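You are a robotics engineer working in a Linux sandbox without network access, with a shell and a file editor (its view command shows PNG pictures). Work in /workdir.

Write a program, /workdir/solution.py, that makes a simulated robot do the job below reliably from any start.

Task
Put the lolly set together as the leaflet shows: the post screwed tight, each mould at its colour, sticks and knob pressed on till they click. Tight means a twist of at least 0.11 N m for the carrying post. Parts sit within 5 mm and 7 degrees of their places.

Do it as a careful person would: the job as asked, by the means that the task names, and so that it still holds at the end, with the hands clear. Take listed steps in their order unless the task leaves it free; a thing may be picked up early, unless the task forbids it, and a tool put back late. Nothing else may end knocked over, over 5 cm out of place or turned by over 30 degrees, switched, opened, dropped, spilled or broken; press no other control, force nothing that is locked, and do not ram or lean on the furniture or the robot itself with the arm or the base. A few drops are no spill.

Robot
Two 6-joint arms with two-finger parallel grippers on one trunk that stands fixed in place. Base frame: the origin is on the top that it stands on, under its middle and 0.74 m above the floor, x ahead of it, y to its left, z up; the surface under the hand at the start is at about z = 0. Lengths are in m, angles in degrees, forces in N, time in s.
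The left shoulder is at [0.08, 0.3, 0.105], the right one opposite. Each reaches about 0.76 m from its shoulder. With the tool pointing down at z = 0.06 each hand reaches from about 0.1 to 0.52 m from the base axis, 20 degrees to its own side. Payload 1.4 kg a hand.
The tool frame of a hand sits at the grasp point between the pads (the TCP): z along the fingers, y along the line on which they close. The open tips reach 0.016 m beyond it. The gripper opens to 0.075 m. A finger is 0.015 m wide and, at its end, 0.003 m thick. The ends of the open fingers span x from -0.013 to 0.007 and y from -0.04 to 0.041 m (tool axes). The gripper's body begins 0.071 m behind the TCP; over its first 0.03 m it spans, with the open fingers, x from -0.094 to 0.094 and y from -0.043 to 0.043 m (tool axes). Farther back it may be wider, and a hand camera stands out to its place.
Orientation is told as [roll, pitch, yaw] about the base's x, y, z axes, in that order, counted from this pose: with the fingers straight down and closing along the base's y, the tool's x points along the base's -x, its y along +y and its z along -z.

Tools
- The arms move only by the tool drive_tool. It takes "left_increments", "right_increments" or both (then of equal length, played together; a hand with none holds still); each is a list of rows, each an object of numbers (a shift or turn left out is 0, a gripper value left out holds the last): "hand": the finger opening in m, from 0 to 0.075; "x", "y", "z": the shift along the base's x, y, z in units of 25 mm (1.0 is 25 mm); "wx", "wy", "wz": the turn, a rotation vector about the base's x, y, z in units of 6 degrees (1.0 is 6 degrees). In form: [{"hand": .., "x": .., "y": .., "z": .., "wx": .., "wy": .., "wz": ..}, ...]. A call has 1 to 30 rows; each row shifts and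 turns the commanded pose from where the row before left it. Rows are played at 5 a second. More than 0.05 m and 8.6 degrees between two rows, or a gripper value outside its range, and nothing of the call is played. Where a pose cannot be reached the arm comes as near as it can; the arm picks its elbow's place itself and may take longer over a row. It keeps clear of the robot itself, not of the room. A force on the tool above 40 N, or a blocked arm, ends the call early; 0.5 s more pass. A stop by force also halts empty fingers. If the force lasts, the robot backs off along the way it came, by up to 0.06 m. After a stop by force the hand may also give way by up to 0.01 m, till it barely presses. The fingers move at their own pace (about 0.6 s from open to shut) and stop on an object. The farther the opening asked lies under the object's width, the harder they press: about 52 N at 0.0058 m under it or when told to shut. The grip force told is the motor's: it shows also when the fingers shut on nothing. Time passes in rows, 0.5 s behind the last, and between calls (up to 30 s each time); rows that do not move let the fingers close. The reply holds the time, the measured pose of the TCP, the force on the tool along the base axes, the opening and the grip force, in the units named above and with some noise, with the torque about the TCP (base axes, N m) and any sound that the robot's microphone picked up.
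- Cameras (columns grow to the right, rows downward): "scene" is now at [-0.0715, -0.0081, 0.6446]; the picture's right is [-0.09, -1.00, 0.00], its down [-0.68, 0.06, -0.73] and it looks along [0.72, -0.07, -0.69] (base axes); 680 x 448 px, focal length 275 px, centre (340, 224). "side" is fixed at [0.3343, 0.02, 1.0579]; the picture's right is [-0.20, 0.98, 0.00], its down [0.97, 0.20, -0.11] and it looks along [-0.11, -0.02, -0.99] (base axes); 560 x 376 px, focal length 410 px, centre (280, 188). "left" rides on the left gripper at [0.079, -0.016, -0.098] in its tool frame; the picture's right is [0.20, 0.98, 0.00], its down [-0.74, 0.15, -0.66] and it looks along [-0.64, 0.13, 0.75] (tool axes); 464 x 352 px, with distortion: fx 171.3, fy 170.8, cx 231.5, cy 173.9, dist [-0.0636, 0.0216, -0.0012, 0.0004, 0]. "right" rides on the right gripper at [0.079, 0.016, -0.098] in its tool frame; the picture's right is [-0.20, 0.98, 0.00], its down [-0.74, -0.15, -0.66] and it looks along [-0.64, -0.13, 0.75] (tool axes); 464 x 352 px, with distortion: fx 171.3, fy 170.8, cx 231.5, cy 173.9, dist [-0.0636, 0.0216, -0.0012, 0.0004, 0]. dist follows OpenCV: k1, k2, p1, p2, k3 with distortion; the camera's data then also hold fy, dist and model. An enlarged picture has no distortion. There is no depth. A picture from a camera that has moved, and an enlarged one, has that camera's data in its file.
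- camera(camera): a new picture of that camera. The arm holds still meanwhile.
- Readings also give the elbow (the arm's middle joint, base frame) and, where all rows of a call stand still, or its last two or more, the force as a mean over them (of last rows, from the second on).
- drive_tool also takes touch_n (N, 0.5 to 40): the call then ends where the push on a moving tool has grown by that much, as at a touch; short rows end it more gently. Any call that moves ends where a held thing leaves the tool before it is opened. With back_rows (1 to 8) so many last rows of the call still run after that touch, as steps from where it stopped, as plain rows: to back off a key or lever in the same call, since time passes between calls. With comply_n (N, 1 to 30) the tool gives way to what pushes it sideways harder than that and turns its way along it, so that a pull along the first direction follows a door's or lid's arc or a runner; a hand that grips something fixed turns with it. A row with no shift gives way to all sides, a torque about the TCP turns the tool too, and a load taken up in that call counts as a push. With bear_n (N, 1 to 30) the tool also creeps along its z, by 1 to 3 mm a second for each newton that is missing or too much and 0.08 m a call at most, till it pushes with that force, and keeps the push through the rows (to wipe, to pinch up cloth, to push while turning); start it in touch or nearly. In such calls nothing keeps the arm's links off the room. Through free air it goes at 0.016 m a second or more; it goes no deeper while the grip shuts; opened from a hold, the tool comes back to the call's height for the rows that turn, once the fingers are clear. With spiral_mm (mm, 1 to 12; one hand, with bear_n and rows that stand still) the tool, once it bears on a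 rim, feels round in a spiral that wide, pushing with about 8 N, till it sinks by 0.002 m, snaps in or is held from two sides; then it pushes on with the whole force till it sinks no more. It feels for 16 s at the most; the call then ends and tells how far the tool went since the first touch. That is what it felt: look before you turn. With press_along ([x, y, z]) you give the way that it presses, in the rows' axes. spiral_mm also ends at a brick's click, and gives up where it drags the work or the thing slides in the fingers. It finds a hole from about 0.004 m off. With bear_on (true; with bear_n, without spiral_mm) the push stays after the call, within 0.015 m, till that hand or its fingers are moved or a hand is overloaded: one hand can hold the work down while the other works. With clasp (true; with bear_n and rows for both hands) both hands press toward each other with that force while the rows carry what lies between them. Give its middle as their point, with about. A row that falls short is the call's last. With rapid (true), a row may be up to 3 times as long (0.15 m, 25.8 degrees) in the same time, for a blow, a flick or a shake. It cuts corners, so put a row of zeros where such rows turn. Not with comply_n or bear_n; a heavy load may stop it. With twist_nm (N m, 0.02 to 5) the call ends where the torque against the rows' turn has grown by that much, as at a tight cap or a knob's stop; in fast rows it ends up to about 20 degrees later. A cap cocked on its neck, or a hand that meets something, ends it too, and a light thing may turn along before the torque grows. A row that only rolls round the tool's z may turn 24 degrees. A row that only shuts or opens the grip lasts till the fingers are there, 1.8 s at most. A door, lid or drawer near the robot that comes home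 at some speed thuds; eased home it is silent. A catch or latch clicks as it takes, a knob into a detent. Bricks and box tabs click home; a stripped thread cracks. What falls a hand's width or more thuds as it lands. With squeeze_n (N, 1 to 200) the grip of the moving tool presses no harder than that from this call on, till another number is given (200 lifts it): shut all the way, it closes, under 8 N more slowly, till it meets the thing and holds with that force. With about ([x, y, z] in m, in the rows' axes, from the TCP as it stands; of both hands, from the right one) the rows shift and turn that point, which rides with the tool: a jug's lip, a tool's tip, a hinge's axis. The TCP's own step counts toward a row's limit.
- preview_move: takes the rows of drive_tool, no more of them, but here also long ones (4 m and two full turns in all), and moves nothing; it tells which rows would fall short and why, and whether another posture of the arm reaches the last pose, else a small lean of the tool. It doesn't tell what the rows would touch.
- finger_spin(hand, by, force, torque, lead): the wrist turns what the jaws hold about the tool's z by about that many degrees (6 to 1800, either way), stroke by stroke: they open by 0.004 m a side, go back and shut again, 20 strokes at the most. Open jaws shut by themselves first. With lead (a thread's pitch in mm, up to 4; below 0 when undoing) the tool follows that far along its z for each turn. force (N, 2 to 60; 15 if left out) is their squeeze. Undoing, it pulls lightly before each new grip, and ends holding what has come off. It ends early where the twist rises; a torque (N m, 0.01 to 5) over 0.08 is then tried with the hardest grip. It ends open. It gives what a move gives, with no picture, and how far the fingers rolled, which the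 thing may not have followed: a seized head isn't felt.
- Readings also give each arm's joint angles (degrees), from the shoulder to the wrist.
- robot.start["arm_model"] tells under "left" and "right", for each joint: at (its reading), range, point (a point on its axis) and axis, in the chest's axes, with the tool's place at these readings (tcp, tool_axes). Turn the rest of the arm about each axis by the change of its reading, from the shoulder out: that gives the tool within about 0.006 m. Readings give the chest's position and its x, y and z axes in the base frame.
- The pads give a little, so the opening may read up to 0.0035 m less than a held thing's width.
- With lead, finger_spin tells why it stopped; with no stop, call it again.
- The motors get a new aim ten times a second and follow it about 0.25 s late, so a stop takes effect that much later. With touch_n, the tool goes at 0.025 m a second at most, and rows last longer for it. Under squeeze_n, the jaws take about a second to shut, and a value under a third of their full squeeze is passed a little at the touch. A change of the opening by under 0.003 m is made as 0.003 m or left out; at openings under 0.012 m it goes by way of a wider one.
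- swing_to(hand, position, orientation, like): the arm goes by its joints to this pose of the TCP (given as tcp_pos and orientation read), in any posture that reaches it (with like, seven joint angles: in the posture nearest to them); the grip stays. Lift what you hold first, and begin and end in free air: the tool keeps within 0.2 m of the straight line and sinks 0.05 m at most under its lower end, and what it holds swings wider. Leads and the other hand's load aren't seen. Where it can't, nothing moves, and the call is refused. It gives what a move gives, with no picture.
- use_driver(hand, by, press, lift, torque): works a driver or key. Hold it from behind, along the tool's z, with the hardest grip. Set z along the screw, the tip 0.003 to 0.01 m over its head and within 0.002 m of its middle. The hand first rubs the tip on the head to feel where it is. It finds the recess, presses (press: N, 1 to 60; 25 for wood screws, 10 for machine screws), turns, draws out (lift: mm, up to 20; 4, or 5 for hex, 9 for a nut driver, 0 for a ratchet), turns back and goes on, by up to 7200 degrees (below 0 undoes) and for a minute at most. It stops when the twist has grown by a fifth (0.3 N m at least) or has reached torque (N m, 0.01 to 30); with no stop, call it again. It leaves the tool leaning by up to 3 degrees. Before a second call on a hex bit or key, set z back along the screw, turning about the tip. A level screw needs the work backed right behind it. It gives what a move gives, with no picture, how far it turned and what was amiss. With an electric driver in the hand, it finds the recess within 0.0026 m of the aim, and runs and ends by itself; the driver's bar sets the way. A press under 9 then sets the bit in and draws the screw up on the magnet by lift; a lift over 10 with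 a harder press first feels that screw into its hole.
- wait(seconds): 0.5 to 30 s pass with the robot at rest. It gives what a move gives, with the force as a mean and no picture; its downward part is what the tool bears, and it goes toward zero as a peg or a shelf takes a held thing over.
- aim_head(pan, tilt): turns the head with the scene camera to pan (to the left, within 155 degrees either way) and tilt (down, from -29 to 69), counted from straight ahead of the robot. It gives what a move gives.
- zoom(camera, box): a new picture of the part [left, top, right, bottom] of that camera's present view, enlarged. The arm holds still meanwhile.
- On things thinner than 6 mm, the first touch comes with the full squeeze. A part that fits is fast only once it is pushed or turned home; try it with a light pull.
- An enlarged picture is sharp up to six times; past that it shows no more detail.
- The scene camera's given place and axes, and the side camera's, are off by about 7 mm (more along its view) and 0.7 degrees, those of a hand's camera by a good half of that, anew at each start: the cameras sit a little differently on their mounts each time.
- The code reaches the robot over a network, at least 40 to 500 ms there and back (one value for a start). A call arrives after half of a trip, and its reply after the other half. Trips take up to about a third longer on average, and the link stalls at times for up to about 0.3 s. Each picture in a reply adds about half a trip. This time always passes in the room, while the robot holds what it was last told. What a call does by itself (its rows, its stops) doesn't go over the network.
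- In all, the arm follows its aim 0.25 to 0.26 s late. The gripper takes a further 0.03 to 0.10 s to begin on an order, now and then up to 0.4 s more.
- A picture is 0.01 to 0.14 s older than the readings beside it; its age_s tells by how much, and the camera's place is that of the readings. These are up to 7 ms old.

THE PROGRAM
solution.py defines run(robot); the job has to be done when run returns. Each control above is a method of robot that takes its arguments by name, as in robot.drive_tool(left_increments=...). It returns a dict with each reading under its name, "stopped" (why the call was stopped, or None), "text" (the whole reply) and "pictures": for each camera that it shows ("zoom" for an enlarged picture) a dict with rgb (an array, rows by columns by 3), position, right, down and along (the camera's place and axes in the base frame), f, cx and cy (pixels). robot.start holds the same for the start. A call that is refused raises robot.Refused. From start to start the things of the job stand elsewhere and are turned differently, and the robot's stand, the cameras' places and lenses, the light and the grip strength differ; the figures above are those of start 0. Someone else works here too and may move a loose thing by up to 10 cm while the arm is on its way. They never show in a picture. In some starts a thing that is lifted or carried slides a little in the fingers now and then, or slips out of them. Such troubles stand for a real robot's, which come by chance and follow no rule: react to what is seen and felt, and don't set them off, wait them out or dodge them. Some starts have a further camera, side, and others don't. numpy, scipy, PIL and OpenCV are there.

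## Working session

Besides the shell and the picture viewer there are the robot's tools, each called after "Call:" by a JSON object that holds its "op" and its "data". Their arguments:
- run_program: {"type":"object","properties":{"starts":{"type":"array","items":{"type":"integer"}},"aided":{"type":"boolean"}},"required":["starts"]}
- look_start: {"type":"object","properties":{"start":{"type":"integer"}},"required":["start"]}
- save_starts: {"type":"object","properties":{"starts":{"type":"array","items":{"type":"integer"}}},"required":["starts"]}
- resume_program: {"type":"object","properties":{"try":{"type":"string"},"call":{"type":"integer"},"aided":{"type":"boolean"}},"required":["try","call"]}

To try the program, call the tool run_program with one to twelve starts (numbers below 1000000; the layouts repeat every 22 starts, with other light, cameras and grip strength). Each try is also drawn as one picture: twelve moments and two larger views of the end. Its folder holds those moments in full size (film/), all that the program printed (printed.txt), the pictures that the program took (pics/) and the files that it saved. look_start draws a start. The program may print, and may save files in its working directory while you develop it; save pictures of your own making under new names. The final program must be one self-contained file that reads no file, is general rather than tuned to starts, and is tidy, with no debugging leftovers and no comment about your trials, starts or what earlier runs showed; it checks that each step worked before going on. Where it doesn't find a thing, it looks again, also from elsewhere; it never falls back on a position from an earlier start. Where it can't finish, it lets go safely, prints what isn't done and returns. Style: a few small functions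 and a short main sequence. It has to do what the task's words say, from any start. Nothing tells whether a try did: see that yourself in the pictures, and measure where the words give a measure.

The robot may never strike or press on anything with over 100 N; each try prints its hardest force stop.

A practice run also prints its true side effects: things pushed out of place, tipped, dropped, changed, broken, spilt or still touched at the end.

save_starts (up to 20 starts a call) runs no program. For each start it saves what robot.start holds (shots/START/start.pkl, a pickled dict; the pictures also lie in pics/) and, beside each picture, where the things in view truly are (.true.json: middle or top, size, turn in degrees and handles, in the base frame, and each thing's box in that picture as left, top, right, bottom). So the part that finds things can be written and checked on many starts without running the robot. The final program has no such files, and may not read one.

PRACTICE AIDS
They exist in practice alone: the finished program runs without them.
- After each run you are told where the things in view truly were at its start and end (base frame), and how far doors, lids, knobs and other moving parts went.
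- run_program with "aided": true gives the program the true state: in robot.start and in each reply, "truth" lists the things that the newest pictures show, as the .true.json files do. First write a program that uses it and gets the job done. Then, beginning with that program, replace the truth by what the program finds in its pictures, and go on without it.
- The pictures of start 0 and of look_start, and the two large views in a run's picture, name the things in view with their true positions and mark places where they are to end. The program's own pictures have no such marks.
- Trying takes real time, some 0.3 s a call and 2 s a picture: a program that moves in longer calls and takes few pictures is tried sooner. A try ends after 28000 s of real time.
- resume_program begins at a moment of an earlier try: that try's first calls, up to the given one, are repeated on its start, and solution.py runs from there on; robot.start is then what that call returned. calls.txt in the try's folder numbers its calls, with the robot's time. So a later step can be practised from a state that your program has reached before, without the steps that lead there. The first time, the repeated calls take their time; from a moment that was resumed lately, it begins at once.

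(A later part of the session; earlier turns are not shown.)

```bash
cd /workdir; cat src/arm.py src/room.py src/grips.py src/cell.py
```

```text
# ---------------------------------------------------------------- an arm, its camera and its errors

PARK = np.array([35, -45, 125, 40, 0, 0], float)
GIVE = np.array([0.74, 0.74, 0.74, 5.9, 6.4, 6.2])  # degrees that each joint yields to a newton metre
SHAKE = np.array([1.0, 1.2, -1.2, 1.2, 1.0, 1.0])
# What the readings leave out, give or take: the joints' offsets and their flex under gravity, shift and turn of the
# hand's camera, shift and lean of the arm's foot (mm and degrees).
ERRORS = np.r_[0, 0, 0, 0, 0, 0, 0.04, 0.03, 0.3, -1.0, 0, 0, 0, 0, 0, 0, 0, 0, -1.5, 0, -0.6]
ERROR_SPREAD = np.r_[1, 1, 1, 4, 3, 3, 0.04, 0.06, 0.15, 0.3, 4, 4, 6, 0.4, 0.4, 0.4, 12, 10, 4, 0.3, 0.4]


class Trouble(Exception):
    """A step did not work out."""


def camera_frame(picture):
    return pose(picture["position"], np.array([picture["right"], picture["down"], picture["along"]]).T)


def bent(q, errors):
    """By how many degrees the joints truly differ from their readings q."""
    lean = np.radians(q[1:4].sum() - 180)
    pitch = -1.37 * np.sin(lean)
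    elbow = 4.57 * np.cos(np.radians(q[1] + q[2] - 103.8)) + pitch
    shoulder = 7.43 * np.sin(np.radians(q[1])) + elbow
    side = 0.5 * np.cos(lean) * np.sin(np.radians(q[4]))
    return errors[:6] + np.r_[0, errors[6:10] * (shoulder, elbow, pitch, side), 0]


def zoom_box(picture, frame, points, border=0.15):
    """The part of a camera's picture that shows the points."""
    size = np.array(picture["rgb"].shape[1::-1])
    p = apply(inv(frame), points)
    p = p[:, :2] / np.maximum(p[:, 2:], 0.02)
    p *= 1 - 0.05 * ("dist" in picture) * np.minimum((p ** 2).sum(1, keepdims=True), 2)
    p = p * picture["f"] + (picture["cx"], picture["cy"])
    half = size / 2 * np.clip((1 + 2 * border) * (np.ptp(p, axis=0) / size).max(), 1 / 6, 1)
    middle = np.clip((p.min(0) + p.max(0)) / 2, half, size - half)
    return [int(round(v)) for v in np.r_[middle - half, middle + half]]


class Arm:
    """One arm. Its poses are true ones: the errors of its readings are taken off."""

    def __init__(self, robot, side):
        self.robot, self.side = robot, side
        self.base = shift(0.06, 0.3 if side == "left" else -0.3)
        self.reply, self.lens, self.push = robot.start, robot.start["pictures"][side], 0.0
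        self.take_stock()
        self.mount = inv(self.order) @ camera_frame(self.lens)
        self.set_errors(ERRORS)
        self.white, self.calibrated, self.clicked, self.other = 1.0, False, False, None
        self.holds, self.held, self.span = None, None, 0.0
        self.park = PARK * (1 if side == "left" else -1, 1, 1, 1, 1, 1)

    def joints(self):
        return inverse(self.base, read_pose(self.reply, self.side))

    def width(self):
        return self.reply[self.side + "_width"]

    def set_errors(self, errors):
        self.errors = errors
        self.camera = self.mount @ pose(errors[10:13] / 1000, rot(np.radians(errors[13:16])))
        self.foot = self.base @ pose(errors[16:19] / 1000, rot(np.radians([errors[19], errors[20], 0])))

    def frames(self, q=None):
        q = self.joints() if q is None else q
        return link_frames(self.foot, q + bent(q, self.errors))

    def tool(self, q=None):
        return self.frames(q)[-1]

    def eye(self, q=None):
        return self.tool(q) @ self.camera

    def solve(self, tool, least=2.0):
        """The readings at which the tool is truly at this pose; None where it cannot get."""
        true = inverse(self.foot, tool)
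        if margin(true) < least:
            return None
        q = true - bent(true - bent(true, self.errors), self.errors)
        return q if margin(q) >= least else None

    def need(self, tool):
        q = self.solve(tool, 0.0)
        if q is None:
            raise Trouble("a pose is out of the %s arm's reach" % self.side)
        return q

    def levers(self, q):
        """How far the tool sinks, in metres a radian, as each joint turns."""
        return (forward(self.base, q)[2, 3] - np.array([forward(self.base, q + e)[2, 3] for e in np.eye(6) * 0.1])) / np.radians(0.1)

    def leaning(self, q, push):
        """The pose to order for the soft joints to stay at q while the tool pushes straight down with so many newtons."""
        return forward(self.base, q + push * self.levers(q) * GIVE if push else q)

    def take_stock(self):
        self.aim = self.joints()
        self.order = self.leaning(self.aim, self.push)

    def drive(self, rows, **options):
        try:
            self.reply = self.robot.drive_tool(**{self.side + "_increments": rows}, **options)
        except self.robot.Refused as refusal:
            self.push = 0.0
            self.take_stock()
            raise Trouble("the %s arm refused a move: %s" % (self.side, refusal))
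        self.clicked |= any(word in self.reply.get("heard", "") for word in ("click", "snap"))
        if self.reply["stopped"] or any("out of reach" in key for key in self.reply):
            self.push = 0.0
            self.take_stock()
            raise Trouble("the %s arm was held up: %s" % (self.side, self.reply["stopped"] or "out of reach"))

    def play(self, postures, push=None):
        """Run through joint postures, one a row, while the downward push changes to a new value."""
        rows, pushes = [], np.linspace(self.push, self.push if push is None else push, len(postures) + 1)[1:]
        for self.aim, self.push in zip(postures, pushes):
            step = step_between(self.order, self.leaning(self.aim, self.push))
            parts = int(max(np.linalg.norm(step[:3]) / 0.045, np.linalg.norm(step[3:]) / 0.14)) + 1
            values = np.r_[step[:3] / 0.025, np.degrees(step[3:]) / 6] / parts
            rows += [dict(zip(("x", "y", "z", "wx", "wy", "wz"), values.tolist()))] * parts
            self.order = stepped(self.order, step)
        for first in range(0, len(rows), 30):
            self.drive(rows[first:first + 30])

    def swing(self, goal):
        """Go by the joints to a posture, starting and ending gently."""
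        start = self.aim
        far = np.linalg.norm(self.tool(goal)[:3, 3] - self.tool(start)[:3, 3])
        rows = int(max(np.abs(goal - start).max() / 4, far / 0.02)) + 2
        self.play([start + (goal - start) * (1 - np.cos(np.pi * k / rows)) / 2 for k in range(1, rows + 1)])

    def follow(self, tools, pace=0.005, shake=0.0, push=None):
        """Go straight from pose to pose, so many metres a row. Shaking frees the joints from their friction."""
        line = []
        for start, end in zip([self.tool(self.aim)] + tools, tools):
            step = step_between(start, end)
            rows = int(max(np.linalg.norm(step[:3]), 0.15 * np.linalg.norm(step[3:])) / pace) + 1
            line += [self.need(stepped(start, step * k / rows)) for k in range(1, rows + 1)]
        sizes = np.r_[np.ones(len(line)), np.linspace(0.9, 0.3, 6), 0] * shake if shake else np.zeros(len(line))
        self.play([line[min(k, len(line) - 1)] + SHAKE * size * (-1) ** k for k, size in enumerate(sizes)], push)

    def slide(self, tool, **manner):
        self.follow([tool], **manner)

    def miss(self, tool):
        step = step_between(self.tool(), tool)
        return np.linalg.norm(step[:3]) + 0.05 * np.linalg.norm(step[3:])

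    def settle(self, tool, within=0.0012):
        """Come to rest at a pose in free air, as closely as the joints' friction lets the arm."""
        goal = self.need(tool)
        for _ in range(4):
            self.play([goal + SHAKE * size * (-1) ** k for k, size in enumerate(np.r_[np.linspace(1, 0.2, 10), 0])])
            self.take_stock()
            if self.miss(tool) < within:
                break

    def grip(self, opening):
        opening = float(np.clip(opening, 0, 0.075))
        if abs(opening - self.width()) > 0.003:
            self.drive([{"hand": opening}] + [{}] * 2)

    def snap(self, points, border=0.15):
        """An enlarged picture of the points, and the joint readings at which it was taken."""
        box_ = zoom_box(self.lens, self.eye(), points, border)
        picture = self.robot.zoom(camera=self.side, box=box_)["pictures"]["zoom"]
        return picture, inverse(self.base, camera_frame(picture) @ inv(self.mount))

    def look(self, points, border=0.15):
        picture, q = self.snap(points, border)
        return View(picture, self.eye(q), self.white)

# ---------------------------------------------------------------- keeping clear of things

FINGER = Shape([[box((-9, 7), (0, 2.5), (16,)), box((-22, 7), (0, 5), (0,))],
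                [box((-22, 7), (0, 5), (0,)), box((-42, 8), (0, 14), (-24,)), box((-62, 9), (0, 20), (-40,)),
                 box((-62, 10), (0, 26), (-68,))],
                [box((-62,), (0, 14), (-40, -68)), box((-97,), (0, 14), (-53, -68))]], spacing=4)
PALM = Shape([[box((-97, 10), (-43, 43), (-66, -96))], [box((-94, -70), (-25, 25), (-96, -108))],
              [ring(29, -96, 12) - (44, 0, 0), ring(29, -170, 12) - (44, 0, 0)]], spacing=9)
CAMERA = Shape([[box((68, 108), (-3, 35), (-93, -133))], [box((-15,), (-6, 6), (-108, -122)), box((80,), (8, 22), (-106, -120))]],
               spacing=7)
FOOT = Shape([[ring(55, 0, 16), ring(55, 145, 16)], [box((-36, 36), (-100, 100), (0, 6))]], spacing=7)
POLE = Shape([[ring(58, 0, 16), ring(58, 30, 16), ring(45, 500, 16)]], spacing=12)
LEAFLET = Shape([[box((505, 515), (-400, 400), (0, 330))]], spacing=12)
LINK = Shape([[ring(50 * np.cos(a), 50 * np.sin(a), 10) for a in np.linspace(-1.3, 1.3, 5)]], spacing=12)
MIRROR = np.diag([1.0, -1.0, 1.0, 1.0])


def hand_parts(side, opening):
    """The gripper as shapes with their places in the tool's frame."""
    jaw = shift(y=opening / 2)
    return [(FINGER, jaw), (FINGER, MIRROR @ jaw), (PALM, np.eye(4)), (CAMERA, MIRROR if side == "left" else np.eye(4))]


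def hand_points(side, opening):
    return np.vstack([apply(at, shape.skin) for shape, at in hand_parts(side, opening)])


def bones(arm, q=None):
    """Points along the middle of upper arm, forearm and wrist."""
    shoulder, elbow, wrist, centre, _ = (f[:3, 3] for f in arm.frames(q))
    k = np.linspace(0, 1, 12)[:, None]
    return np.vstack([shoulder + (elbow - shoulder) * k, elbow + (wrist - elbow) * k, centre])


def arm_bodies(arm, q):
    """An arm in a posture, as shapes with their places."""
    tool = arm.tool(q)
    return ([(shape, tool @ at) for shape, at in hand_parts(arm.side, arm.width())]
            + [(LINK, pose(point)) for point in bones(arm, q)[::2]] + [(FOOT, arm.foot)])


class Room:
    """All that one arm has to keep clear of while the other is parked."""

    def __init__(self, arm, things, without=()):
        self.arm = arm
        bodies = [(FOOT, arm.foot), (POLE, np.eye(4)), (LEAFLET, np.eye(4))] + arm_bodies(arm.other, arm.other.park)
        bodies += [(SHAPES[name], at) for name, at in things.items() if name not in without]
        self.bodies = [(shape, inv(at)) for shape, at in bodies]
        boxes = [apply(at, shape.corners) for shape, at in bodies]
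        self.lows, self.highs = np.array([b.min(0) for b in boxes]), np.array([b.max(0) for b in boxes])

    def gap(self, points, most, first=0):
        """How near the points come to the table or any body from the first on, up to the most that matters."""
        low, high = points.min(0), points.max(0)
        most = min(most, low[2] + 0.002)
        for k in np.flatnonzero(((self.lows < high + most) & (self.highs > low - most)).all(1)):
            if k >= first and most > 0:
                most = self.bodies[k][0].gap(apply(self.bodies[k][1], points), most)
        return most

    def clearance(self, q, carried, most):
        """The same for the arm in a posture, with points that ride on its tool."""
        points, links = apply(self.arm.tool(q), carried), bones(self.arm, q)
        to_itself = cdist(points[::7], links[:19]).min() - 0.035
        return min(self.gap(points, most), self.gap(links[6:], most + 0.045, first=1) - 0.045, to_itself)

    def passable(self, a, b, carried, ends, wanted):
        """Whether the way by the joints from a to b keeps the wanted gap, or nearly that of the end it is close to."""
        count = int(np.abs(b - a).max() / 1.5) + 2
        for k in np.random.default_rng(0).permutation(count):
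            q = a + (b - a) * k / (count - 1)
            least = min([wanted] + [gap - 0.002 + 0.0007 * np.abs(q - end).max() for end, gap in ends])
            if self.clearance(q, carried, wanted) < least:
                return False
        return True

    def route(self, goal, carried, wanted):
        """Postures that lead from the present one to the goal, by way of others tried at random."""
        arm, random = self.arm, np.random.default_rng(0)
        ends = [(q, self.clearance(q, carried, wanted)) for q in (arm.aim, goal)]
        if self.passable(arm.aim, goal, carried, ends, wanted):
            return [goal]
        trees = [[[arm.aim]], [[goal]]]
        for attempt in range(600):
            a, b = (tree[random.integers(len(tree))][-1] for tree in trees)
            wide = min(1.0, 0.3 + attempt / 40)
            step = wide * random.normal((0, 0, 0.09, 0, 0, 0), (0.06, 0.06, 0.04, 0.3, 0.3, 0.3))
            via = arm.solve(stepped(arm.tool(a + (b - a) * random.choice([0, 0.5, 1])), step))
            if via is None or self.clearance(via, carried, wanted) < wanted:
                continue
            ways = [next((way + [via] for way in sorted(tree, key=lambda way: np.abs(way[-1] - via).max() + 30 * len(way))[:4]
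                          if self.passable(way[-1], via, carried, ends, wanted)), None) for tree in trees]
            if ways[0] and ways[1]:
                return ways[0][1:] + ways[1][-2::-1]
            for tree, way in zip(trees, ways):
                tree += [way] if way else []
        raise Trouble("there is no free way for the %s arm" % arm.side)

    def travel(self, goal, carried, wanted=0.02):
        for q in self.route(goal, carried, wanted):
            self.arm.swing(q)

# ---------------------------------------------------------------- how the parts are held and where they belong

PLAY = 0.016  # how much wider than a part the fingers stand when they come and go


class Grip:
    """A way to hold a part: the tool's poses in the part's frame that its symmetry makes alike."""

    def __init__(self, tool, copies, width, cost):
        self.tools = [turn("z", 360 * k / copies) @ tool for k in range(copies)]
        self.width, self.cost = width, cost


def grips_across(shape, copies, height, yaw, width, flattest=0):
    """The grips across a width of a part, at a height, for all tilts of the tool from the flattest on that clear it."""
    for tilt, back in itertools.product(range(-110, 111, 5), (0, 9)):
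        tool = shift(z=height / 1000) @ turn("z", yaw) @ turn("y", -tilt) @ DOWN @ shift(x=0.002, z=-back / 1000)
        if (abs(tilt) >= flattest and (tilt % 10 == 0 or 0 < tilt < 90)
                and shape.distance(apply(tool, hand_points("left", width / 1000 + 0.006)[::3])).min() > 0.002):
            yield Grip(tool, copies, width / 1000, abs(tilt - 20) / 30 + back / 4 + (yaw != 90) / 2)


class Kind:
    """A kind of part (mm). It is lifted by so much to come free; entry is how far above its seat it meets its host, loose
    how high it may stand once it is in, and push the most that fastening it takes (N). It comes in the slots of a rack, and
    lies on the table turned about x and y."""

    def __init__(self, shape, copies, across, lift, entry, loose, push, rack, slots, lying):
        self.shape, self.copies, self.push = shape, copies, push
        self.lift, self.entry, self.loose = lift / 1000, entry / 1000, loose / 1000
        self.rack, self.slots = rack, [pose(np.array(slot) / 1000) for slot in slots]
        turns = [turn("x", x) @ turn("y", y) for x, y in lying]
        self.rests = [raised(t, -apply(t, shape.corners)[:, 2].min()) for t in turns]
        self.grips = sorted((grip for way in across for grip in grips_across(shape, copies, *way)), key=lambda grip: grip.cost)

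    def lift_at(self, at):
        return self.lift if tilt_of(at) < 30 else 0.04


KINDS = {
    "post": Kind(POST, copies=8, across=[(109, 22.5, 24)], lift=50, entry=12, loose=9, push=9,
                 rack="tall rack", slots=[(45, 78, 4)], lying=[(92.5, 0)]),
    "knob": Kind(KNOB, copies=16, across=[(28, 90, 34)], lift=35, entry=11, loose=8, push=32,
                 rack="tall rack", slots=[(-45, 78, 34)], lying=[(0, 0), (78, 0)]),
    "mould": Kind(MOULD, copies=2, across=[(78, 90, 46), (78, 0, 26.8), (45, 90, 42.3, 70)], lift=50, entry=28, loose=6, push=0,
                  rack="low rack", slots=itertools.product((-74, 0, 74), (-40, 40), [5]),
                  lying=[(0, 0), (87.8, 0), (0, 87.6), (180, 0)]),
    "stick": Kind(STICK, copies=2, across=[(26, 90, 23.6), (26, 0, 11.9), (16, 90, 23.6, 70), (-40, 90, 11, 70)],
                  lift=72, entry=7, loose=9, push=32, rack="tall rack", slots=itertools.product((-74, 0, 74), (-85, -5), [64]),
                  lying=[(108, 0), (74.5, 0), (0, 115), (0, 68)])}
# Each part's host and its seat there.
SEATS = {"post": ("stand", shift(z=DECK / 1000)), "knob": ("post", shift(z=0.1246))}
for _colour, _pocket in POCKETS.items():
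    SEATS[_colour + " mould"] = ("stand", shift(_pocket[0] / 1000, _pocket[1] / 1000, POCKET_FLOOR / 1000))
    SEATS[_colour + " stick"] = (_colour + " mould", shift(z=0.088))
# The leaflet's steps.
STEPS = [["post"], ["knob"]] + [[colour + kind for colour in row] for row in (("yellow", "orange", "red"), ("purple", "blue", "green"))
                                for kind in (" mould", " stick")]
ORDER = sum(STEPS, [])


def kind_of(name):
    return KINDS[name.split()[-1]]


def seat_of(name, things):
    host, seat = SEATS[name]
    return things[host] @ seat


def seat_on_stand(name):
    host, seat = SEATS[name]
    return seat if host == "stand" else seat_on_stand(host) @ seat

# ---------------------------------------------------------------- what the robot knows


class Cell:
    """The robot, where the things are believed to be, which parts are in their seats, and which have been made fast."""

    def __init__(self, robot):
        self.things, self.seated, self.fast, self.head = {}, [], set(), None
        self.arms = [Arm(robot, "left"), Arm(robot, "right")]
        self.arms[0].other, self.arms[1].other = self.arms[::-1]

    def room(self, arm, *without):
        return Room(arm, self.things, without + (arm.holds,))

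    def holder(self, name):
        return next((arm for arm in self.arms if arm.holds == name), None)

    def with_stand_at(self, at):
        """The things' places if the stand is at a pose, with the parts on it squarely in their seats."""
        things = {**self.things, **{name: at @ seat_on_stand(name) for name in self.seated}, "stand": at}
        if "post" in self.seated:
            things["post"] = things["post"] @ turn("z", yaw_of(self.things["post"]) - yaw_of(self.things["stand"]))
        return things

    def place(self, name, at):
        self.things = self.with_stand_at(at) if name == "stand" else {**self.things, name: at}

    def bodies(self, name, at):
        """What else there is, as shapes with their places, if a thing is at a pose."""
        things = self.with_stand_at(at) if name == "stand" else dict(self.things)
        things.update({arm.holds: arm.tool() @ arm.held for arm in self.arms if arm.holds})
        return ([(SHAPES[other], place) for other, place in things.items() if other != name]
                + [body for arm in self.arms for body in arm_bodies(arm, arm.joints())])

    def slots(self, name):
        """The free slots of a part's rack."""
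        kind = kind_of(name)
        slots = [self.things[kind.rack] @ slot for slot in kind.slots if kind.rack in self.things]
        return [slot for slot in slots
                if all(apart(slot, at, kind.shape) > 0.03 for other, at in self.things.items() if other != name and other in SEATS)]

    def at_seat(self, name):
        """Whether a part stands in its seat, fast or not."""
        kind, off = kind_of(name), inv(seat_of(name, self.things)) @ self.things[name]
        if name in self.fast:
            return np.linalg.norm(off[:3, 3]) < 0.015
        return (np.hypot(*off[:2, 3]) < 0.007 and -0.006 < off[2, 3] < kind.loose and tilt_of(off) < 8
                and (kind.copies > 2 or abs(wrap(yaw_of(off), 180)) < 10))


def travel(cell, arm, q):
    """Bring the arm, with what it holds, to a posture, once the other is out of the way."""
    if np.abs(arm.other.aim - arm.other.park).max() > 3:
        travel_alone(cell, arm.other, arm.other.park)
    travel_alone(cell, arm, q)


def travel_alone(cell, arm, q):
    points = hand_points(arm.side, arm.width())
    if arm.holds:
        points = np.vstack([points, apply(arm.held, SHAPES[arm.holds].skin)])
    cell.room(arm).travel(q, points)


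def park(cell, arm):
    if np.abs(arm.aim - arm.park).max() > 3:
        travel_alone(cell, arm, arm.park)
```

```bash
cd /workdir; cat src/survey.py src/calibrate.py
```

```text
# ---------------------------------------------------------------- finding the things

TABLE = box((0.08, 0.5), (-0.48, 0.44), (0, 0.1))
YAWS = [turn("z", yaw) for yaw in range(0, 360, 15)]
RACKS = ["low rack", "tall rack"]
RESTING, LEANING = (10, 10, 0.3, 0.3, 0.3, 12), (20, 20, 20, 20, 20, 20)  # how far off a guess may be


class Head:
    """The scene camera, which stays as it is aimed."""

    def __init__(self, robot):
        self.robot, self.fix, self.white = robot, np.eye(4), 1.0
        robot.aim_head(pan=0, tilt=55)
        self.lens = robot.camera(camera="scene")["pictures"]["scene"]
        self.white = white_of(self.look(TABLE, 0).rgb)

    def look(self, points, border=0.15):
        box_ = zoom_box(self.lens, self.fix @ camera_frame(self.lens), points, border)
        picture = self.robot.zoom(camera="scene", box=box_)["pictures"]["zoom"]
        return View(picture, self.fix @ camera_frame(picture), self.white)

    def level_on(self, stand):
        """Set the camera's frame right so that the stand lies flat on the table, and give the stand's pose."""
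        seen = fit([self.look(apply(stand, STAND.corners))], STAND, "white", stand, (20, 20, 20, 1.5, 1.5, 2)).at
        flat = shift(*seen[:2, 3]) @ turn("z", yaw_of(seen))
        self.fix = flat @ inv(seen) @ self.fix
        return flat


def on_table(point):
    return bool(np.all(np.abs(point[:2] - TABLE[:, :2].mean(0)) < np.ptp(TABLE[:, :2], axis=0) / 2 + 0.06))


def stand_guesses(view):
    """Poses at which the deck's pattern of pockets shows, with the labels' colours the right way round."""
    x, y = np.meshgrid(np.arange(-116, 117, 2), np.arange(-76, 77, 2), indexing="ij")
    holes = sum((np.abs(x - a) < 22) & (np.abs(y - b) < 13) for a, b in POCKETS.values())
    pattern = ((np.abs(x) < 110) & (np.abs(y) < 70) & (holes == 0)).astype(np.float32)
    x, y = np.meshgrid(*[np.arange(-0.36, 0.36, 0.002)] * 2, indexing="ij")
    found = []
    for yaw in range(0, 180, 4):
        frame = shift(0.3) @ turn("z", yaw)
        top = sample(view.likeness("white"), view.project(apply(frame, np.dstack([x, y, 0 * x + DECK / 1000]))))
        _, score, _, (j, i) = cv2.minMaxLoc(cv2.matchTemplate(top, pattern - pattern.mean(), cv2.TM_CCOEFF))
        found.append((score, frame @ shift(x[i, j] + 0.116, y[i, j] + 0.076)))

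    def labelled(at):
        spots = {colour: box(a + np.arange(-12, 13, 6), b * 61 / ROW + np.arange(-4, 5, 2), [DECK]) / 1000
                 for colour, (a, b) in POCKETS.items()}
        return sum(sample(view.likeness(colour), view.project(apply(at, points))[None]).mean()
                   for colour, points in spots.items())

    return [max(at, at @ turn("z", 180), key=labelled) for _, at in sorted(found, key=lambda item: -item[0])[:3]]


def silhouette(view, shape, at, corner, size):
    """The pixels, in a square of the view, of what shows of a shape above the rack that it may hang in."""
    mask = np.zeros((size, size), np.uint8)
    for piece in shape.pieces[:2] if shape is STICK and tilt_of(at) < 20 else shape.pieces:
        outline = cv2.convexHull(np.round((view.project(apply(at, piece)) - corner) * 8).astype(np.int32))
        cv2.fillConvexPoly(mask, outline, 1, shift=3)
    return mask


def centred(view, pixel, shape, at):
    """The pose, shifted on its level till the shape's middle is seen at the pixel."""
    middle = apply(at, shape.centre)
    return pose(view.on_level(pixel, middle[2]) - middle) @ at


def laid(view, pixel, shape, rest, things):
    """The same for a pose of rest, on the highest top that is seen there, or on the table."""
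    for level in (0.064, 0.034, 0.014):
        at = centred(view, pixel, shape, raised(rest, level))
        spot = [*apply(at, shape.centre)[:2], level]
        if any(abs(SHAPES[name].distance(apply(inv(things[name]), [spot]))[0]) < 0.002 for name in RACKS + ["stand"] if name in things):
            return at
    return centred(view, pixel, shape, rest)


def coloured_guesses(view, name, things):
    """Poses at which a part covers a patch of its colour that no other thing explains, the best covers first."""
    kind, found, coloured = kind_of(name), [], (view.likeness(COLOURS[name]) > 0.5).astype(np.uint8)
    for other, at in things.items():
        if other != name and COLOURS[other] == COLOURS[name]:
            taken = silhouette(view, SHAPES[other], at, 0, view.size[0])[:view.size[1]]
            coloured[cv2.dilate(taken, np.ones((3, 3))) > 0] = 0
    count, labels, stats, middles = cv2.connectedComponentsWithStats(coloured)
    for k in range(1, count):
        place = view.on_level(middles[k], 0.04)
        scale = view.f / np.linalg.norm(place - view.frame[:3, 3])
        if not on_table(place) or not 3.5e-4 < stats[k, cv2.CC_STAT_AREA] / scale ** 2 < 0.012:
            continue
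        size = int(3 * kind.shape.radius * scale)
        corner = np.round(middles[k] - size / 2).astype(int)
        patch = np.pad(labels == k, size)[corner[1] + size:corner[1] + 2 * size, corner[0] + size:corner[0] + 2 * size]
        rests = [laid(view, middles[k], kind.shape, rest, things) for rest in kind.rests]
        for rest in rests + [shift(z=kind.slots[0][2, 3])] * (kind.rack not in things):
            for yaw in YAWS[:len(YAWS) // 2 if rest[2, 2] ** 2 > 0.99 else None]:
                at = centred(view, middles[k], kind.shape, yaw @ rest)
                off = np.argwhere(silhouette(view, kind.shape, at, corner, size)).mean(0)[::-1] + corner - middles[k]
                at = centred(view, middles[k] - off, kind.shape, at)
                mask = silhouette(view, kind.shape, at, corner, size) > 0
                found.append(((mask & patch).sum() / (mask | patch).sum(), at))
    return [at for _, at in sorted(found, key=lambda item: -item[0])]


def knob_guesses(view, things):
    """Poses at which the knob's ball fills a pale circle."""
    radius = 0.017 * view.f / np.linalg.norm(view.on_level(view.middle, 0.04) - view.frame[:3, 3])
    circles = cv2.HoughCircles(np.clip(view.rgb.min(2), 0, 255).astype(np.uint8), cv2.HOUGH_GRADIENT, 1, radius, param1=50,
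                               param2=8, minRadius=int(0.7 * radius), maxRadius=int(1.4 * radius) + 1)
    pixels = [p[:2] for p in (circles[0] if circles is not None else [])
              if on_table(view.on_level(p[:2], 0.04)) and view.likeness("white")[int(p[1]), int(p[0])] > 0.4]
    upright, lying = KINDS["knob"].rests
    return [laid(view, pixel, KNOB, rest, things) for pixel in pixels[:10] for rest in [upright] + [yaw @ lying for yaw in YAWS[::2]]]


def rack_guesses(things, rack):
    """Poses at which the parts that stand upright are in the rack's slots, the best filled first."""
    parts = [(at, kind_of(name)) for name, at in things.items()
             if name in SEATS and kind_of(name).rack == rack and abs(at[2, 3] - kind_of(name).slots[0][2, 3]) < 0.008]

    def gaps(guess):
        return [min(np.linalg.norm((guess @ slot - at)[:2, 3]) for slot in kind.slots) for at, kind in parts]

    guesses = [shift(*at[:2, 3], slot[2, 3]) @ turn("z", yaw_of(at) + flip) @ inv(slot)
               for at, kind in parts if kind.copies == 2 for slot in kind.slots for flip in (0, 180)]
    around = [shift(*step) @ things[rack] for step in box(*[np.arange(-0.09, 0.1, 0.03)] * 2, [0])] if rack in things else []
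    return sorted(guesses, key=lambda guess: np.minimum(gaps(guess), 0.02).sum())[:6] + around


def guesses_for(cell, view, name):
    """The places made for a thing, and the poses at which the view seems to show it."""
    things = cell.things
    if name not in SEATS:
        return [], stand_guesses(view) if name == "stand" else rack_guesses(things, name)
    places = cell.slots(name) + ([seat_of(name, things)] if SEATS[name][0] in things else [])
    return places, knob_guesses(view, things) if name == "knob" else coloured_guesses(view, name, things)[:10]


def fit_thing(cell, view, name, at, slack, search=0.008, pivot=None):
    """Fit a thing in a view, leaving out what the other things and the robot hide of it."""
    view.blockers = in_the_way(cell.bodies(name, at), view.frame[:3, 3], SHAPES[name], at)
    pivot = pose(apply(at, SHAPES[name].centre)) if pivot is None else pivot
    return fit([view], SHAPES[name], COLOURS[name], at, slack, pivot, search)


def in_the_way(bodies, eye, shape, at):
    """Those of the bodies that may hide a part of the shape from the eye."""
    sight = apply(at, shape.centre) - eye
    near = []
    for other, place in bodies:
        middle = apply(place, other.centre) - eye
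        share = np.clip(middle @ sight / (sight @ sight), 0, 1)
        if (np.linalg.norm(middle - share * sight) < other.radius + share * shape.radius
                and other.distance(apply(inv(place), [eye]))[0] > 0.01):
            near.append((other, place, 0.0015 if other in (FINGER, PALM) else 0.0))
    return near


def apart(a, b, shape):
    return np.linalg.norm(apply(a, shape.centre) - apply(b, shape.centre))


def locate(cell, camera, wide, name):
    """Search a wide view for a thing and check the best guesses in a close one. Gives its pose, or None."""
    shape, (places, guesses) = SHAPES[name], guesses_for(cell, wide, name)

    def merit(found):
        return found.merit() + 0.1 * any(np.abs((found.at - place)[:3, 3] / (2, 2, 1)).max() < 0.003 for place in places)

    fits = sorted((fit_thing(cell, wide, name, at, RESTING, 0.008 if name in SEATS else 0.02) for at in places + guesses),
                  key=merit, reverse=True)
    for _ in range(3):
        if not fits:
            return None
        near = [found.at for found in fits if apart(found.at, fits[0].at, shape) < 0.05][:8]
        fits = [found for found in fits if apart(found.at, fits[0].at, shape) >= 0.05]
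        close = camera.look(apply(near[0], shape.corners), 0.3)
        best = max((fit_thing(cell, close, name, at, RESTING, 0.005) for at in near), key=merit)
        if best.share < 0.65 and name in SEATS:
            best = max([best] + [fit_thing(cell, close, name, at, LEANING) for at in near], key=merit)
        if best.share > (0.5 if COLOURS[name] else 0.6) and best.count > 25:
            return best.at
    return None


def look_around(cell, name):
    """Search for a thing with the hands' cameras."""
    for arm, (x, y) in itertools.product(cell.arms, [(0.3, 0.3), (0.3, 0.05), (0.15, 0.15), (0.2, 0.42)]):
        spot = np.array([x, y * np.sign(arm.base[1, 3]), 0.03])
        for q in viewpoints(arm, cell.room(arm), spot, 1) if arm.calibrated and not arm.holds else []:
            travel(cell, arm, q)
            arm.settle(arm.tool(q), 0.004)
            found = locate(cell, arm, arm.look(spot + box(*[(-0.15, 0.15)] * 2, [0])), name)
            if found is not None:
                return found
    raise Trouble("the %s is nowhere to be seen" % name)


def still_there(cell, view, name):
    at = cell.things[name]
    found = fit_thing(cell, view, name, at, (3, 3, 1, 1, 1, 3), 0.0)
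    return found.hidden() or found.share > 0.5 and apart(found.at, at, SHAPES[name]) < 0.004


def find_stand(cell, wide):
    at = locate(cell, cell.head, wide, "stand")
    at = look_around(cell, "stand") if at is None else at
    if not any(arm.calibrated for arm in cell.arms):
        at = cell.head.level_on(at)
    cell.place("stand", at)


def survey(cell):
    """Park the arms and bring the places of all things up to date."""
    for arm in cell.arms:
        park(cell, arm)
    find_stand(cell, cell.head.look(TABLE, 0))
    if cell.seated:
        close = cell.head.look(apply(cell.things["stand"], box((-0.11, 0.11), (-0.07, 0.07), (0, 0.2))), 0)
        cell.seated = [name for name in cell.seated if still_there(cell, close, name)]
    wide = cell.head.look(TABLE, 0)
    lost = [name for name in RACKS + ORDER if name not in cell.seated and not cell.holder(name)
            and not (name in cell.things and still_there(cell, wide, name))]
    parts = [name for name in lost if name in SEATS]
    cell.things = {name: at for name, at in cell.things.items() if name not in parts}
    for name in parts:
        if kind_of(name).copies == 2 and kind_of(name).rack in lost:
            others = {other: at for other, at in cell.things.items() if other not in RACKS}
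            for at in coloured_guesses(wide, name, others)[:1]:
                cell.things[name] = fit_thing(cell, wide, name, at, RESTING).at
    for name in lost:
        at = locate(cell, cell.head, wide, name)
        if at is not None:
            cell.things[name] = at
        elif name in parts:
            cell.things.pop(name, None)

# ---------------------------------------------------------------- measuring the arms' errors on the stand


def aimed(eye, target, roll, above):
    """A camera frame at the eye that shows the target so many degrees above its middle."""
    ahead = unit(target - eye)
    right = unit(np.cross(ahead, UP))
    return pose(eye, np.c_[right, np.cross(ahead, right), ahead]) @ turn("z", roll) @ turn("x", -above)


def viewpoints(arm, room, centre, count):
    """Postures, as unlike as may be, from which the hand's camera sees a spot on the table."""
    random, found = np.random.default_rng(1), []
    home = np.degrees(np.arctan2(*(arm.base[:3, 3] - centre)[1::-1]))
    hand = hand_points(arm.side, 0.075)
    for _ in range(6000):
        around, above, far, roll, aside = random.uniform((-90, 20, 0.2, 120, -30), (90, 75, 0.38, 240, 30))
        eye = centre + apply(turn("z", home + around) @ turn("y", -above), (far, 0, 0))
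        q = arm.solve(aimed(eye, centre, roll, 22) @ turn("y", aside) @ inv(arm.mount), 8)
        if q is not None and arm.tool(q)[2, 3] > 0.18 and room.clearance(q, hand, 0.06) >= 0.06:
            found.append(q)
            if len(found) == 6 * count:
                break
    if not found:
        return []
    chosen = [min(found, key=lambda q: np.abs(q[4:]).sum())]
    while len(chosen) < count:
        chosen.append(max(found, key=lambda q: np.linalg.norm((chosen - q) * (1.5, 1.5, 1.5, 1, 1, 0.6), axis=1).min()))
    tour = [chosen.pop(0)]
    while chosen:
        tour.append(chosen.pop(int(np.argmin(np.abs(chosen - tour[-1]).max(1)))))
    return tour


def sight_stand(view, stand, wide):
    """The stand's fit in a view whose camera may be well off."""
    best = None
    for nod, roll in [(0, 0)] + [(n, r) for n in (-5, 0, 5, 10, -10) for r in (0, -5, 5)] * wide:
        askew = view.frame @ shift(y=0.1, z=-0.1) @ turn("x", nod) @ turn("z", roll) @ shift(y=-0.1, z=0.1) @ inv(view.frame)
        found = fit([view], STAND, "white", askew @ stand, (40, 40, 40, 6, 6, 6), search=0.04 if wide else 0.015, reach=0.012)
        if best is None or found.count > best.count:
            best = found
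        if best.share > 0.85:
            break
    return best


def adjust(arm, sights, stand):
    """Set the arm's errors so that all its sights of the stand agree with where that is."""
    top = shift(z=DECK / 1000)

    def misses(errors):
        arm.set_errors(errors)
        rows = [(errors - ERRORS) / ERROR_SPREAD]
        for q, seen in sights:
            miss = step_between(stand @ top, arm.eye(q) @ seen @ top)
            miss = np.r_[miss[:3] * 1000, np.degrees(miss[3:]) * 5] / 0.6
            rows.append(miss / (1 + miss @ miss / 30) ** 0.25)
        return np.concatenate(rows)

    arm.set_errors(least_squares(misses, arm.errors).x)


def calibrate(cell, arm):
    """Measure an arm's errors from views of the stand, which has to stay where it is meanwhile."""
    sights, stand = [], cell.things["stand"]
    room, hand = cell.room(arm), hand_points(arm.side, 0.075)
    arm.set_errors(ERRORS)
    for posture in viewpoints(arm, room, apply(stand, STAND.centre), 12):
        room.travel(posture, hand, 0.05)
        arm.settle(arm.tool(posture), 0.01)
        picture, q = arm.snap(apply(stand, STAND.corners), 0.1 if len(sights) > 1 else 0.6)
        if not sights:
            arm.white = white_of(picture["rgb"])
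        view = View(picture, arm.eye(q), arm.white)
        found = sight_stand(view, stand, len(sights) < 2)
        if found.share > 0.6 and found.count > 150:
            sights.append((q, inv(view.frame) @ found.at))
            adjust(arm, sights, stand)
    room.travel(arm.park, hand, 0.05)
    if len(sights) < 7 or not still_there(cell, cell.head.look(apply(stand, STAND.corners)), "stand"):
        arm.set_errors(ERRORS)
        raise Trouble("the %s hand's camera did not find the stand where it was" % arm.side)
    arm.calibrated = True
```

```bash
cd /workdir; cat src/plan.py
```

```text
# ---------------------------------------------------------------- choosing grips and places


@functools.lru_cache(maxsize=None)
def both_openings(side, width):
    return thinned(np.vstack([hand_points(side, width), hand_points(side, width + PLAY)]), 0.002)


def rate(room, tool, width, lift, push=0, spare=1):
    """What it costs to come down on a pose, work the fingers, push and go up again; None if it cannot be done.

    With spare, room is kept for things to turn out a little differently."""
    arm, postures, gap = room.arm, [], 0.012
    for height in (0, lift, lift / 4, lift / 2):
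        postures.append(arm.solve(raised(tool, height), 2 + 4 * spare))
        if postures[-1] is None:
            return None
    if push and margin(postures[0] + push * arm.levers(postures[0]) * GIVE) < 1 + 2 * spare:
        return None
    for q in postures:
        gap = room.clearance(q, both_openings(arm.side, round(width, 4)), gap)
        if gap < 0.001 + 0.0025 * spare:
            return None
    return (0.012 - gap) * 150 + max(0, 15 - min(map(margin, postures))) / 12 + (postures[0][4] / 60) ** 2


def best_hold(room, kind, grip, at, skew=0, **manner):
    """Cost and pose, in the part's frame, of the best way to use a grip on a part at a pose; None if there is none.

    A part that lies loose may be met askew: it turns to the fingers as they close."""
    found = []
    for hold in grip.tools:
        tool = at @ hold
        tool = pose(tool[:3, 3], turn("z", skew) @ tool)
        if skew and kind.shape.distance(apply(inv(at) @ tool, hand_points("left", grip.width + PLAY))).min() < 0.001:
            continue
        cost = rate(room, tool, grip.width, kind.lift_at(at), **manner) if abs(tool[2, 1]) < 0.5 else None
        found += [] if cost is None else [(cost, inv(at) @ tool)]
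    return min(found, key=lambda item: item[0], default=None)


def pressing(kind, grip):
    """The push that a grip is to give at the seat: none if it is too flat for that."""
    return kind.push if tilt_of(grip.tools[0] @ DOWN) < 58 else 0


Option = collections.namedtuple("Option", "cost arm grip hold")


def options(cell, name, at, things, seat=False):
    """All ways to hold a part at a pose, the cheapest first."""
    kind, found = kind_of(name), []
    for skews in [(0,), (-12, 12, -24, 24)] if tilt_of(at) > 30 else [(0,)]:
        for arm in cell.arms:
            room = Room(arm, things, [name])
            for grip, skew in itertools.product(kind.grips, skews):
                best = best_hold(room, kind, grip, at, skew, push=pressing(kind, grip) * seat)
                found += [Option(grip.cost + best[0] + abs(skew) / 30, arm, grip, best[1])] if best else []
        if found:
            break
    return sorted(found, key=lambda option: option.cost)


def fastening_options(cell, name, things):
    kind = kind_of(name)
    return [option for option in options(cell, name, seat_of(name, things), things, seat=True)
            if pressing(kind, option.grip) == kind.push]


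def best_match(choices, name, at, things, seat=False, spare=1):
    """The cheapest of the ways to hold a part that also serves at another pose, with the cost of both; or None."""
    kind, best = kind_of(name), None
    rooms = {arm: Room(arm, things, [name]) for arm in {option.arm for option in choices}}
    for option in choices:
        if best and option.cost >= best.cost:
            break
        there = best_hold(rooms[option.arm], kind, option.grip, at, push=pressing(kind, option.grip) * seat, spare=spare)
        if there and (not best or option.cost + there[0] < best.cost):
            best = option._replace(cost=option.cost + there[0])
    return best


def to_seat(cell, name, choices, things):
    """The same for the part's seat, where a flat grip calls for a second one to fasten it."""
    best = best_match(choices, name, seat_of(name, things), things, seat=True)
    if best and pressing(kind_of(name), best.grip) < kind_of(name).push:
        return next((best._replace(cost=best.cost + second.cost) for second in fastening_options(cell, name, things)), None)
    return best


def waystations(cell, name):
    """Poses at which a part can be set down on its way: free slots of its rack and free spots on the table."""
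    kind, room = kind_of(name), cell.room(cell.arms[0], name)
    spots = sorted(itertools.product(np.arange(0.14, 0.44, 0.04), np.arange(-0.4, 0.41, 0.04)),
                   key=lambda spot: np.hypot(spot[0] - 0.26, (abs(spot[1]) - 0.06) / 2))
    clear = ring(0.075, 0.04)
    spots = [spot for spot in spots if room.gap(clear + (*spot, 0), 0.012) >= 0.012 and room.gap(clear * (0, 0, 1) + (*spot, 0), 0.03) >= 0.03]
    lying = [centred_on(spot, kind.shape, yaw @ rest) for spot in spots[:10] for rest in kind.rests[:2]
             for yaw in YAWS[:None if tilt_of(rest) else len(YAWS) // kind.copies:2]]
    return lying + cell.slots(name) if kind.shape is MOULD else cell.slots(name) + lying


def centred_on(spot, shape, at):
    return shift(*(spot - apply(at, shape.centre)[:2])) @ at


def best_waystation(cell, name, choices, **manner):
    """A waystation that one of the ways to hold a part serves, and from which it can go on to its seat if there is any."""
    onward = options(cell, name, seat_of(name, cell.things), cell.things, seat=True)
    found = []
    for at in waystations(cell, name):
        option = best_match(choices, name, at, cell.things, **manner)
        if option:
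            then = best_match(onward, name, at, cell.things)
            found.append((option.cost + (then.cost if then else 50), at, option))
            if sum(cost < 50 for cost, _, _ in found) == 6:
                break
    if not found:
        raise Trouble("there is no way to take the %s anywhere" % name)
    if min(cost for cost, _, _ in found) < 50:
        return min(found, key=lambda item: item[0])[1:]
    return max(found[::len(found) // 8 + 1], key=lambda item: len(options(cell, name, item[1], cell.things)))[1:]

# ---------------------------------------------------------------- where to carry the stand

CARRY_LIFT = 0.016


class Floor:
    """The poses, on a grid about its present one, that the stand can be carried to just above the table."""

    def __init__(self, cell):
        stand = cell.things["stand"]
        axes = [np.r_[np.arange(now, low, -0.01)[:0:-1], np.arange(now, max(high, now + 0.001), 0.01)]
                for now, low, high in ((stand[0, 3], 0.13, 0.42), (stand[1, 3], -0.2, 0.2))]
        self.nodes = np.stack(np.meshgrid(*axes, yaw_of(stand) + np.arange(0, 360, 7.5), indexing="ij"), -1)
        index = np.arange(self.nodes.size // 3).reshape(self.nodes.shape[:3])
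        self.nodes = self.nodes.reshape(-1, 3)
        self.gaps, start = self.measure(cell), self.nearest(stand)
        toll = np.where(self.gaps < min(0.004, self.gaps[start]), np.inf, 1 + 30 * np.clip(1 - self.gaps / 0.025, 0, 1) ** 3)
        links = []
        for step in itertools.product((0, 1, -1), repeat=3):
            ends = np.roll(np.pad(index, ((1, 1), (1, 1), (0, 0)), constant_values=-1), step, (0, 1, 2))[1:-1, 1:-1]
            a, b = index[ends >= 0], ends[ends >= 0]
            links.append(np.c_[np.linalg.norm(step) * (toll[a] + toll[b] - 1 + 1e-9) if any(step) else toll[a], a, b])
        links = np.vstack(links)
        links = links[np.isfinite(links[:, 0])]
        graph = coo_matrix((links[:, 0], links[:, 1:].T.astype(int)), (index.size, index.size))
        self.costs, self.before = dijkstra(graph, indices=start, return_predecessors=True)

    def measure(self, cell):
        """The gap between the stand and all else at each pose."""
        bodies = [(SHAPES[name], at) for name, at in cell.things.items() if name not in ["stand"] + cell.seated]
        bodies += [(POLE, np.eye(4)), (LEAFLET, np.eye(4))] + [(FOOT, arm.foot) for arm in cell.arms]
        free = np.ones((600, 600), np.uint8)
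        for shape, at in bodies:
            for piece in shape.pieces:
                cv2.fillConvexPoly(free, cv2.convexHull(np.round(apply(at, piece)[:, :2] * 500 + (150, 300)).astype(np.int32)), 0)
        room = cv2.distanceTransform(free, cv2.DIST_L2, cv2.DIST_MASK_PRECISE) / 500
        corners = oblong(0.22, 0.14, 0)
        outline = np.vstack([corners] + [along(a, b, 0.01) for a, b in zip(corners, np.roll(corners, 1, 0))]) @ (1, 1j, 0)
        points = (self.nodes[:, :2] @ (1, 1j))[:, None] + np.exp(1j * np.radians(self.nodes[:, 2:])) * outline
        return room[np.round(points.imag * 500 + 300).astype(int), np.round(points.real * 500 + 150).astype(int)].min(1)

    def pose(self, node):
        return shift(*self.nodes[node, :2]) @ turn("z", self.nodes[node, 2])

    def distances(self, at):
        return np.hypot(np.linalg.norm(self.nodes[:, :2] - at[:2, 3], axis=1), wrap(self.nodes[:, 2] - yaw_of(at)) / 750)

    def nearest(self, at):
        return int(np.argmin(self.distances(at)))

    def path(self, goal):
        nodes = [int(np.argmin(self.distances(goal) + np.where(np.isfinite(self.costs), 0, 9)))]
        while self.before[nodes[0]] >= 0:
            nodes.insert(0, self.before[nodes[0]])
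        return [self.pose(node) for node in nodes]

    def stations(self, arm, side, count):
        """Poses, not too alike, at which a long side of the stand faces the arm at a handy distance."""
        to_arm = (arm.base[:2, 3] - self.nodes[:, :2]) @ (1, 1j)
        askew = wrap(np.degrees(np.angle(to_arm)) - self.nodes[:, 2] - 90 * side)
        scores = ((askew / 40) ** 2 + ((np.abs(to_arm) - 0.39) / 0.08) ** 2 + self.costs / 200
                  + np.clip(1 - self.gaps / 0.025, 0, 1))
        while count and np.isfinite(scores.min()):
            at = self.pose(np.argmin(scores))
            scores[self.distances(at) < 0.035] = np.inf
            count -= 1
            yield at


def stays_clear(option, at, stand):
    """Whether the hand that holds a part at a pose keeps out of the stand and all that it may carry."""
    points = apply(inv(stand) @ at @ option.hold, both_openings(option.arm.side, option.grip.width))
    return not (np.abs(points) < (0.115, 0.075, 0.14)).all(1).any()


def step_cost(cell, picks, stand, bound):
    """What it costs to put the parts on if the stand is at a pose, as far as that is less than the bound."""
    things, total = cell.with_stand_at(stand), 0.0
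    for name, choices in picks.items():
        choices = [option for option in choices if stays_clear(option, things[name], stand)]
        best = to_seat(cell, name, choices, things)
        detours = fastening_options(cell, name, things) if choices and not best else []
        total += best.cost if best else min((option.cost + (9 if option.arm is choices[0].arm else 17) for option in detours), default=50)
        things[name] = seat_of(name, things)
        if total >= bound:
            break
    return total


def best_station(cell, names):
    """Where the stand is best for putting on these parts of one row; None if that is where it is."""
    things = {name: at for name, at in cell.things.items() if name not in ["stand"] + cell.seated}
    picks = {name: options(cell, name, things.pop(name), things) for name in names}
    best, bound = None, step_cost(cell, picks, cell.things["stand"], np.inf) - 3
    if bound > 1.5 * len(names):
        floor, side = Floor(cell), np.sign(seat_on_stand(names[0])[1, 3])
        arms = sorted(cell.arms, key=lambda arm: sum(np.linalg.norm((cell.things[name] - arm.base)[:2, 3]) for name in names))
        for at in itertools.chain(floor.stations(arms[0], side, 10), floor.stations(arms[1], side, 3)):
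            cost = step_cost(cell, picks, at, bound)
            if cost < bound:
                best, bound = at, cost - 0.3
    return best


def longest_stroke(cell, path):
    """The way to hold the knob in which an arm can carry the stand farthest along a path, and the poses up to there."""
    knob, best = seat_on_stand("knob"), (0, 0, None)
    for arm in cell.arms:
        room = cell.room(arm, "knob")
        for grip in [grip for grip in KINDS["knob"].grips if grip.cost < 0.7]:
            for hold in grip.tools:
                count, least = 0, 20
                for at in path:
                    postures = [arm.solve(raised(at @ knob @ hold, height), 7) for height in (0, KINDS["knob"].lift)]
                    if any(q is None for q in postures):
                        break
                    count, least = count + 1, min(least, *map(margin, postures))
                merit = (count, least / 10 - grip.cost)
                if merit > best[:2] and rate(room, path[0] @ knob @ hold, grip.width, KINDS["knob"].lift) is not None:
                    best = merit + (Option(0, arm, grip, hold),)
    if best[0] < 2:
        raise Trouble("no arm can carry the stand on")
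    return best[2], path[:best[0]]
```

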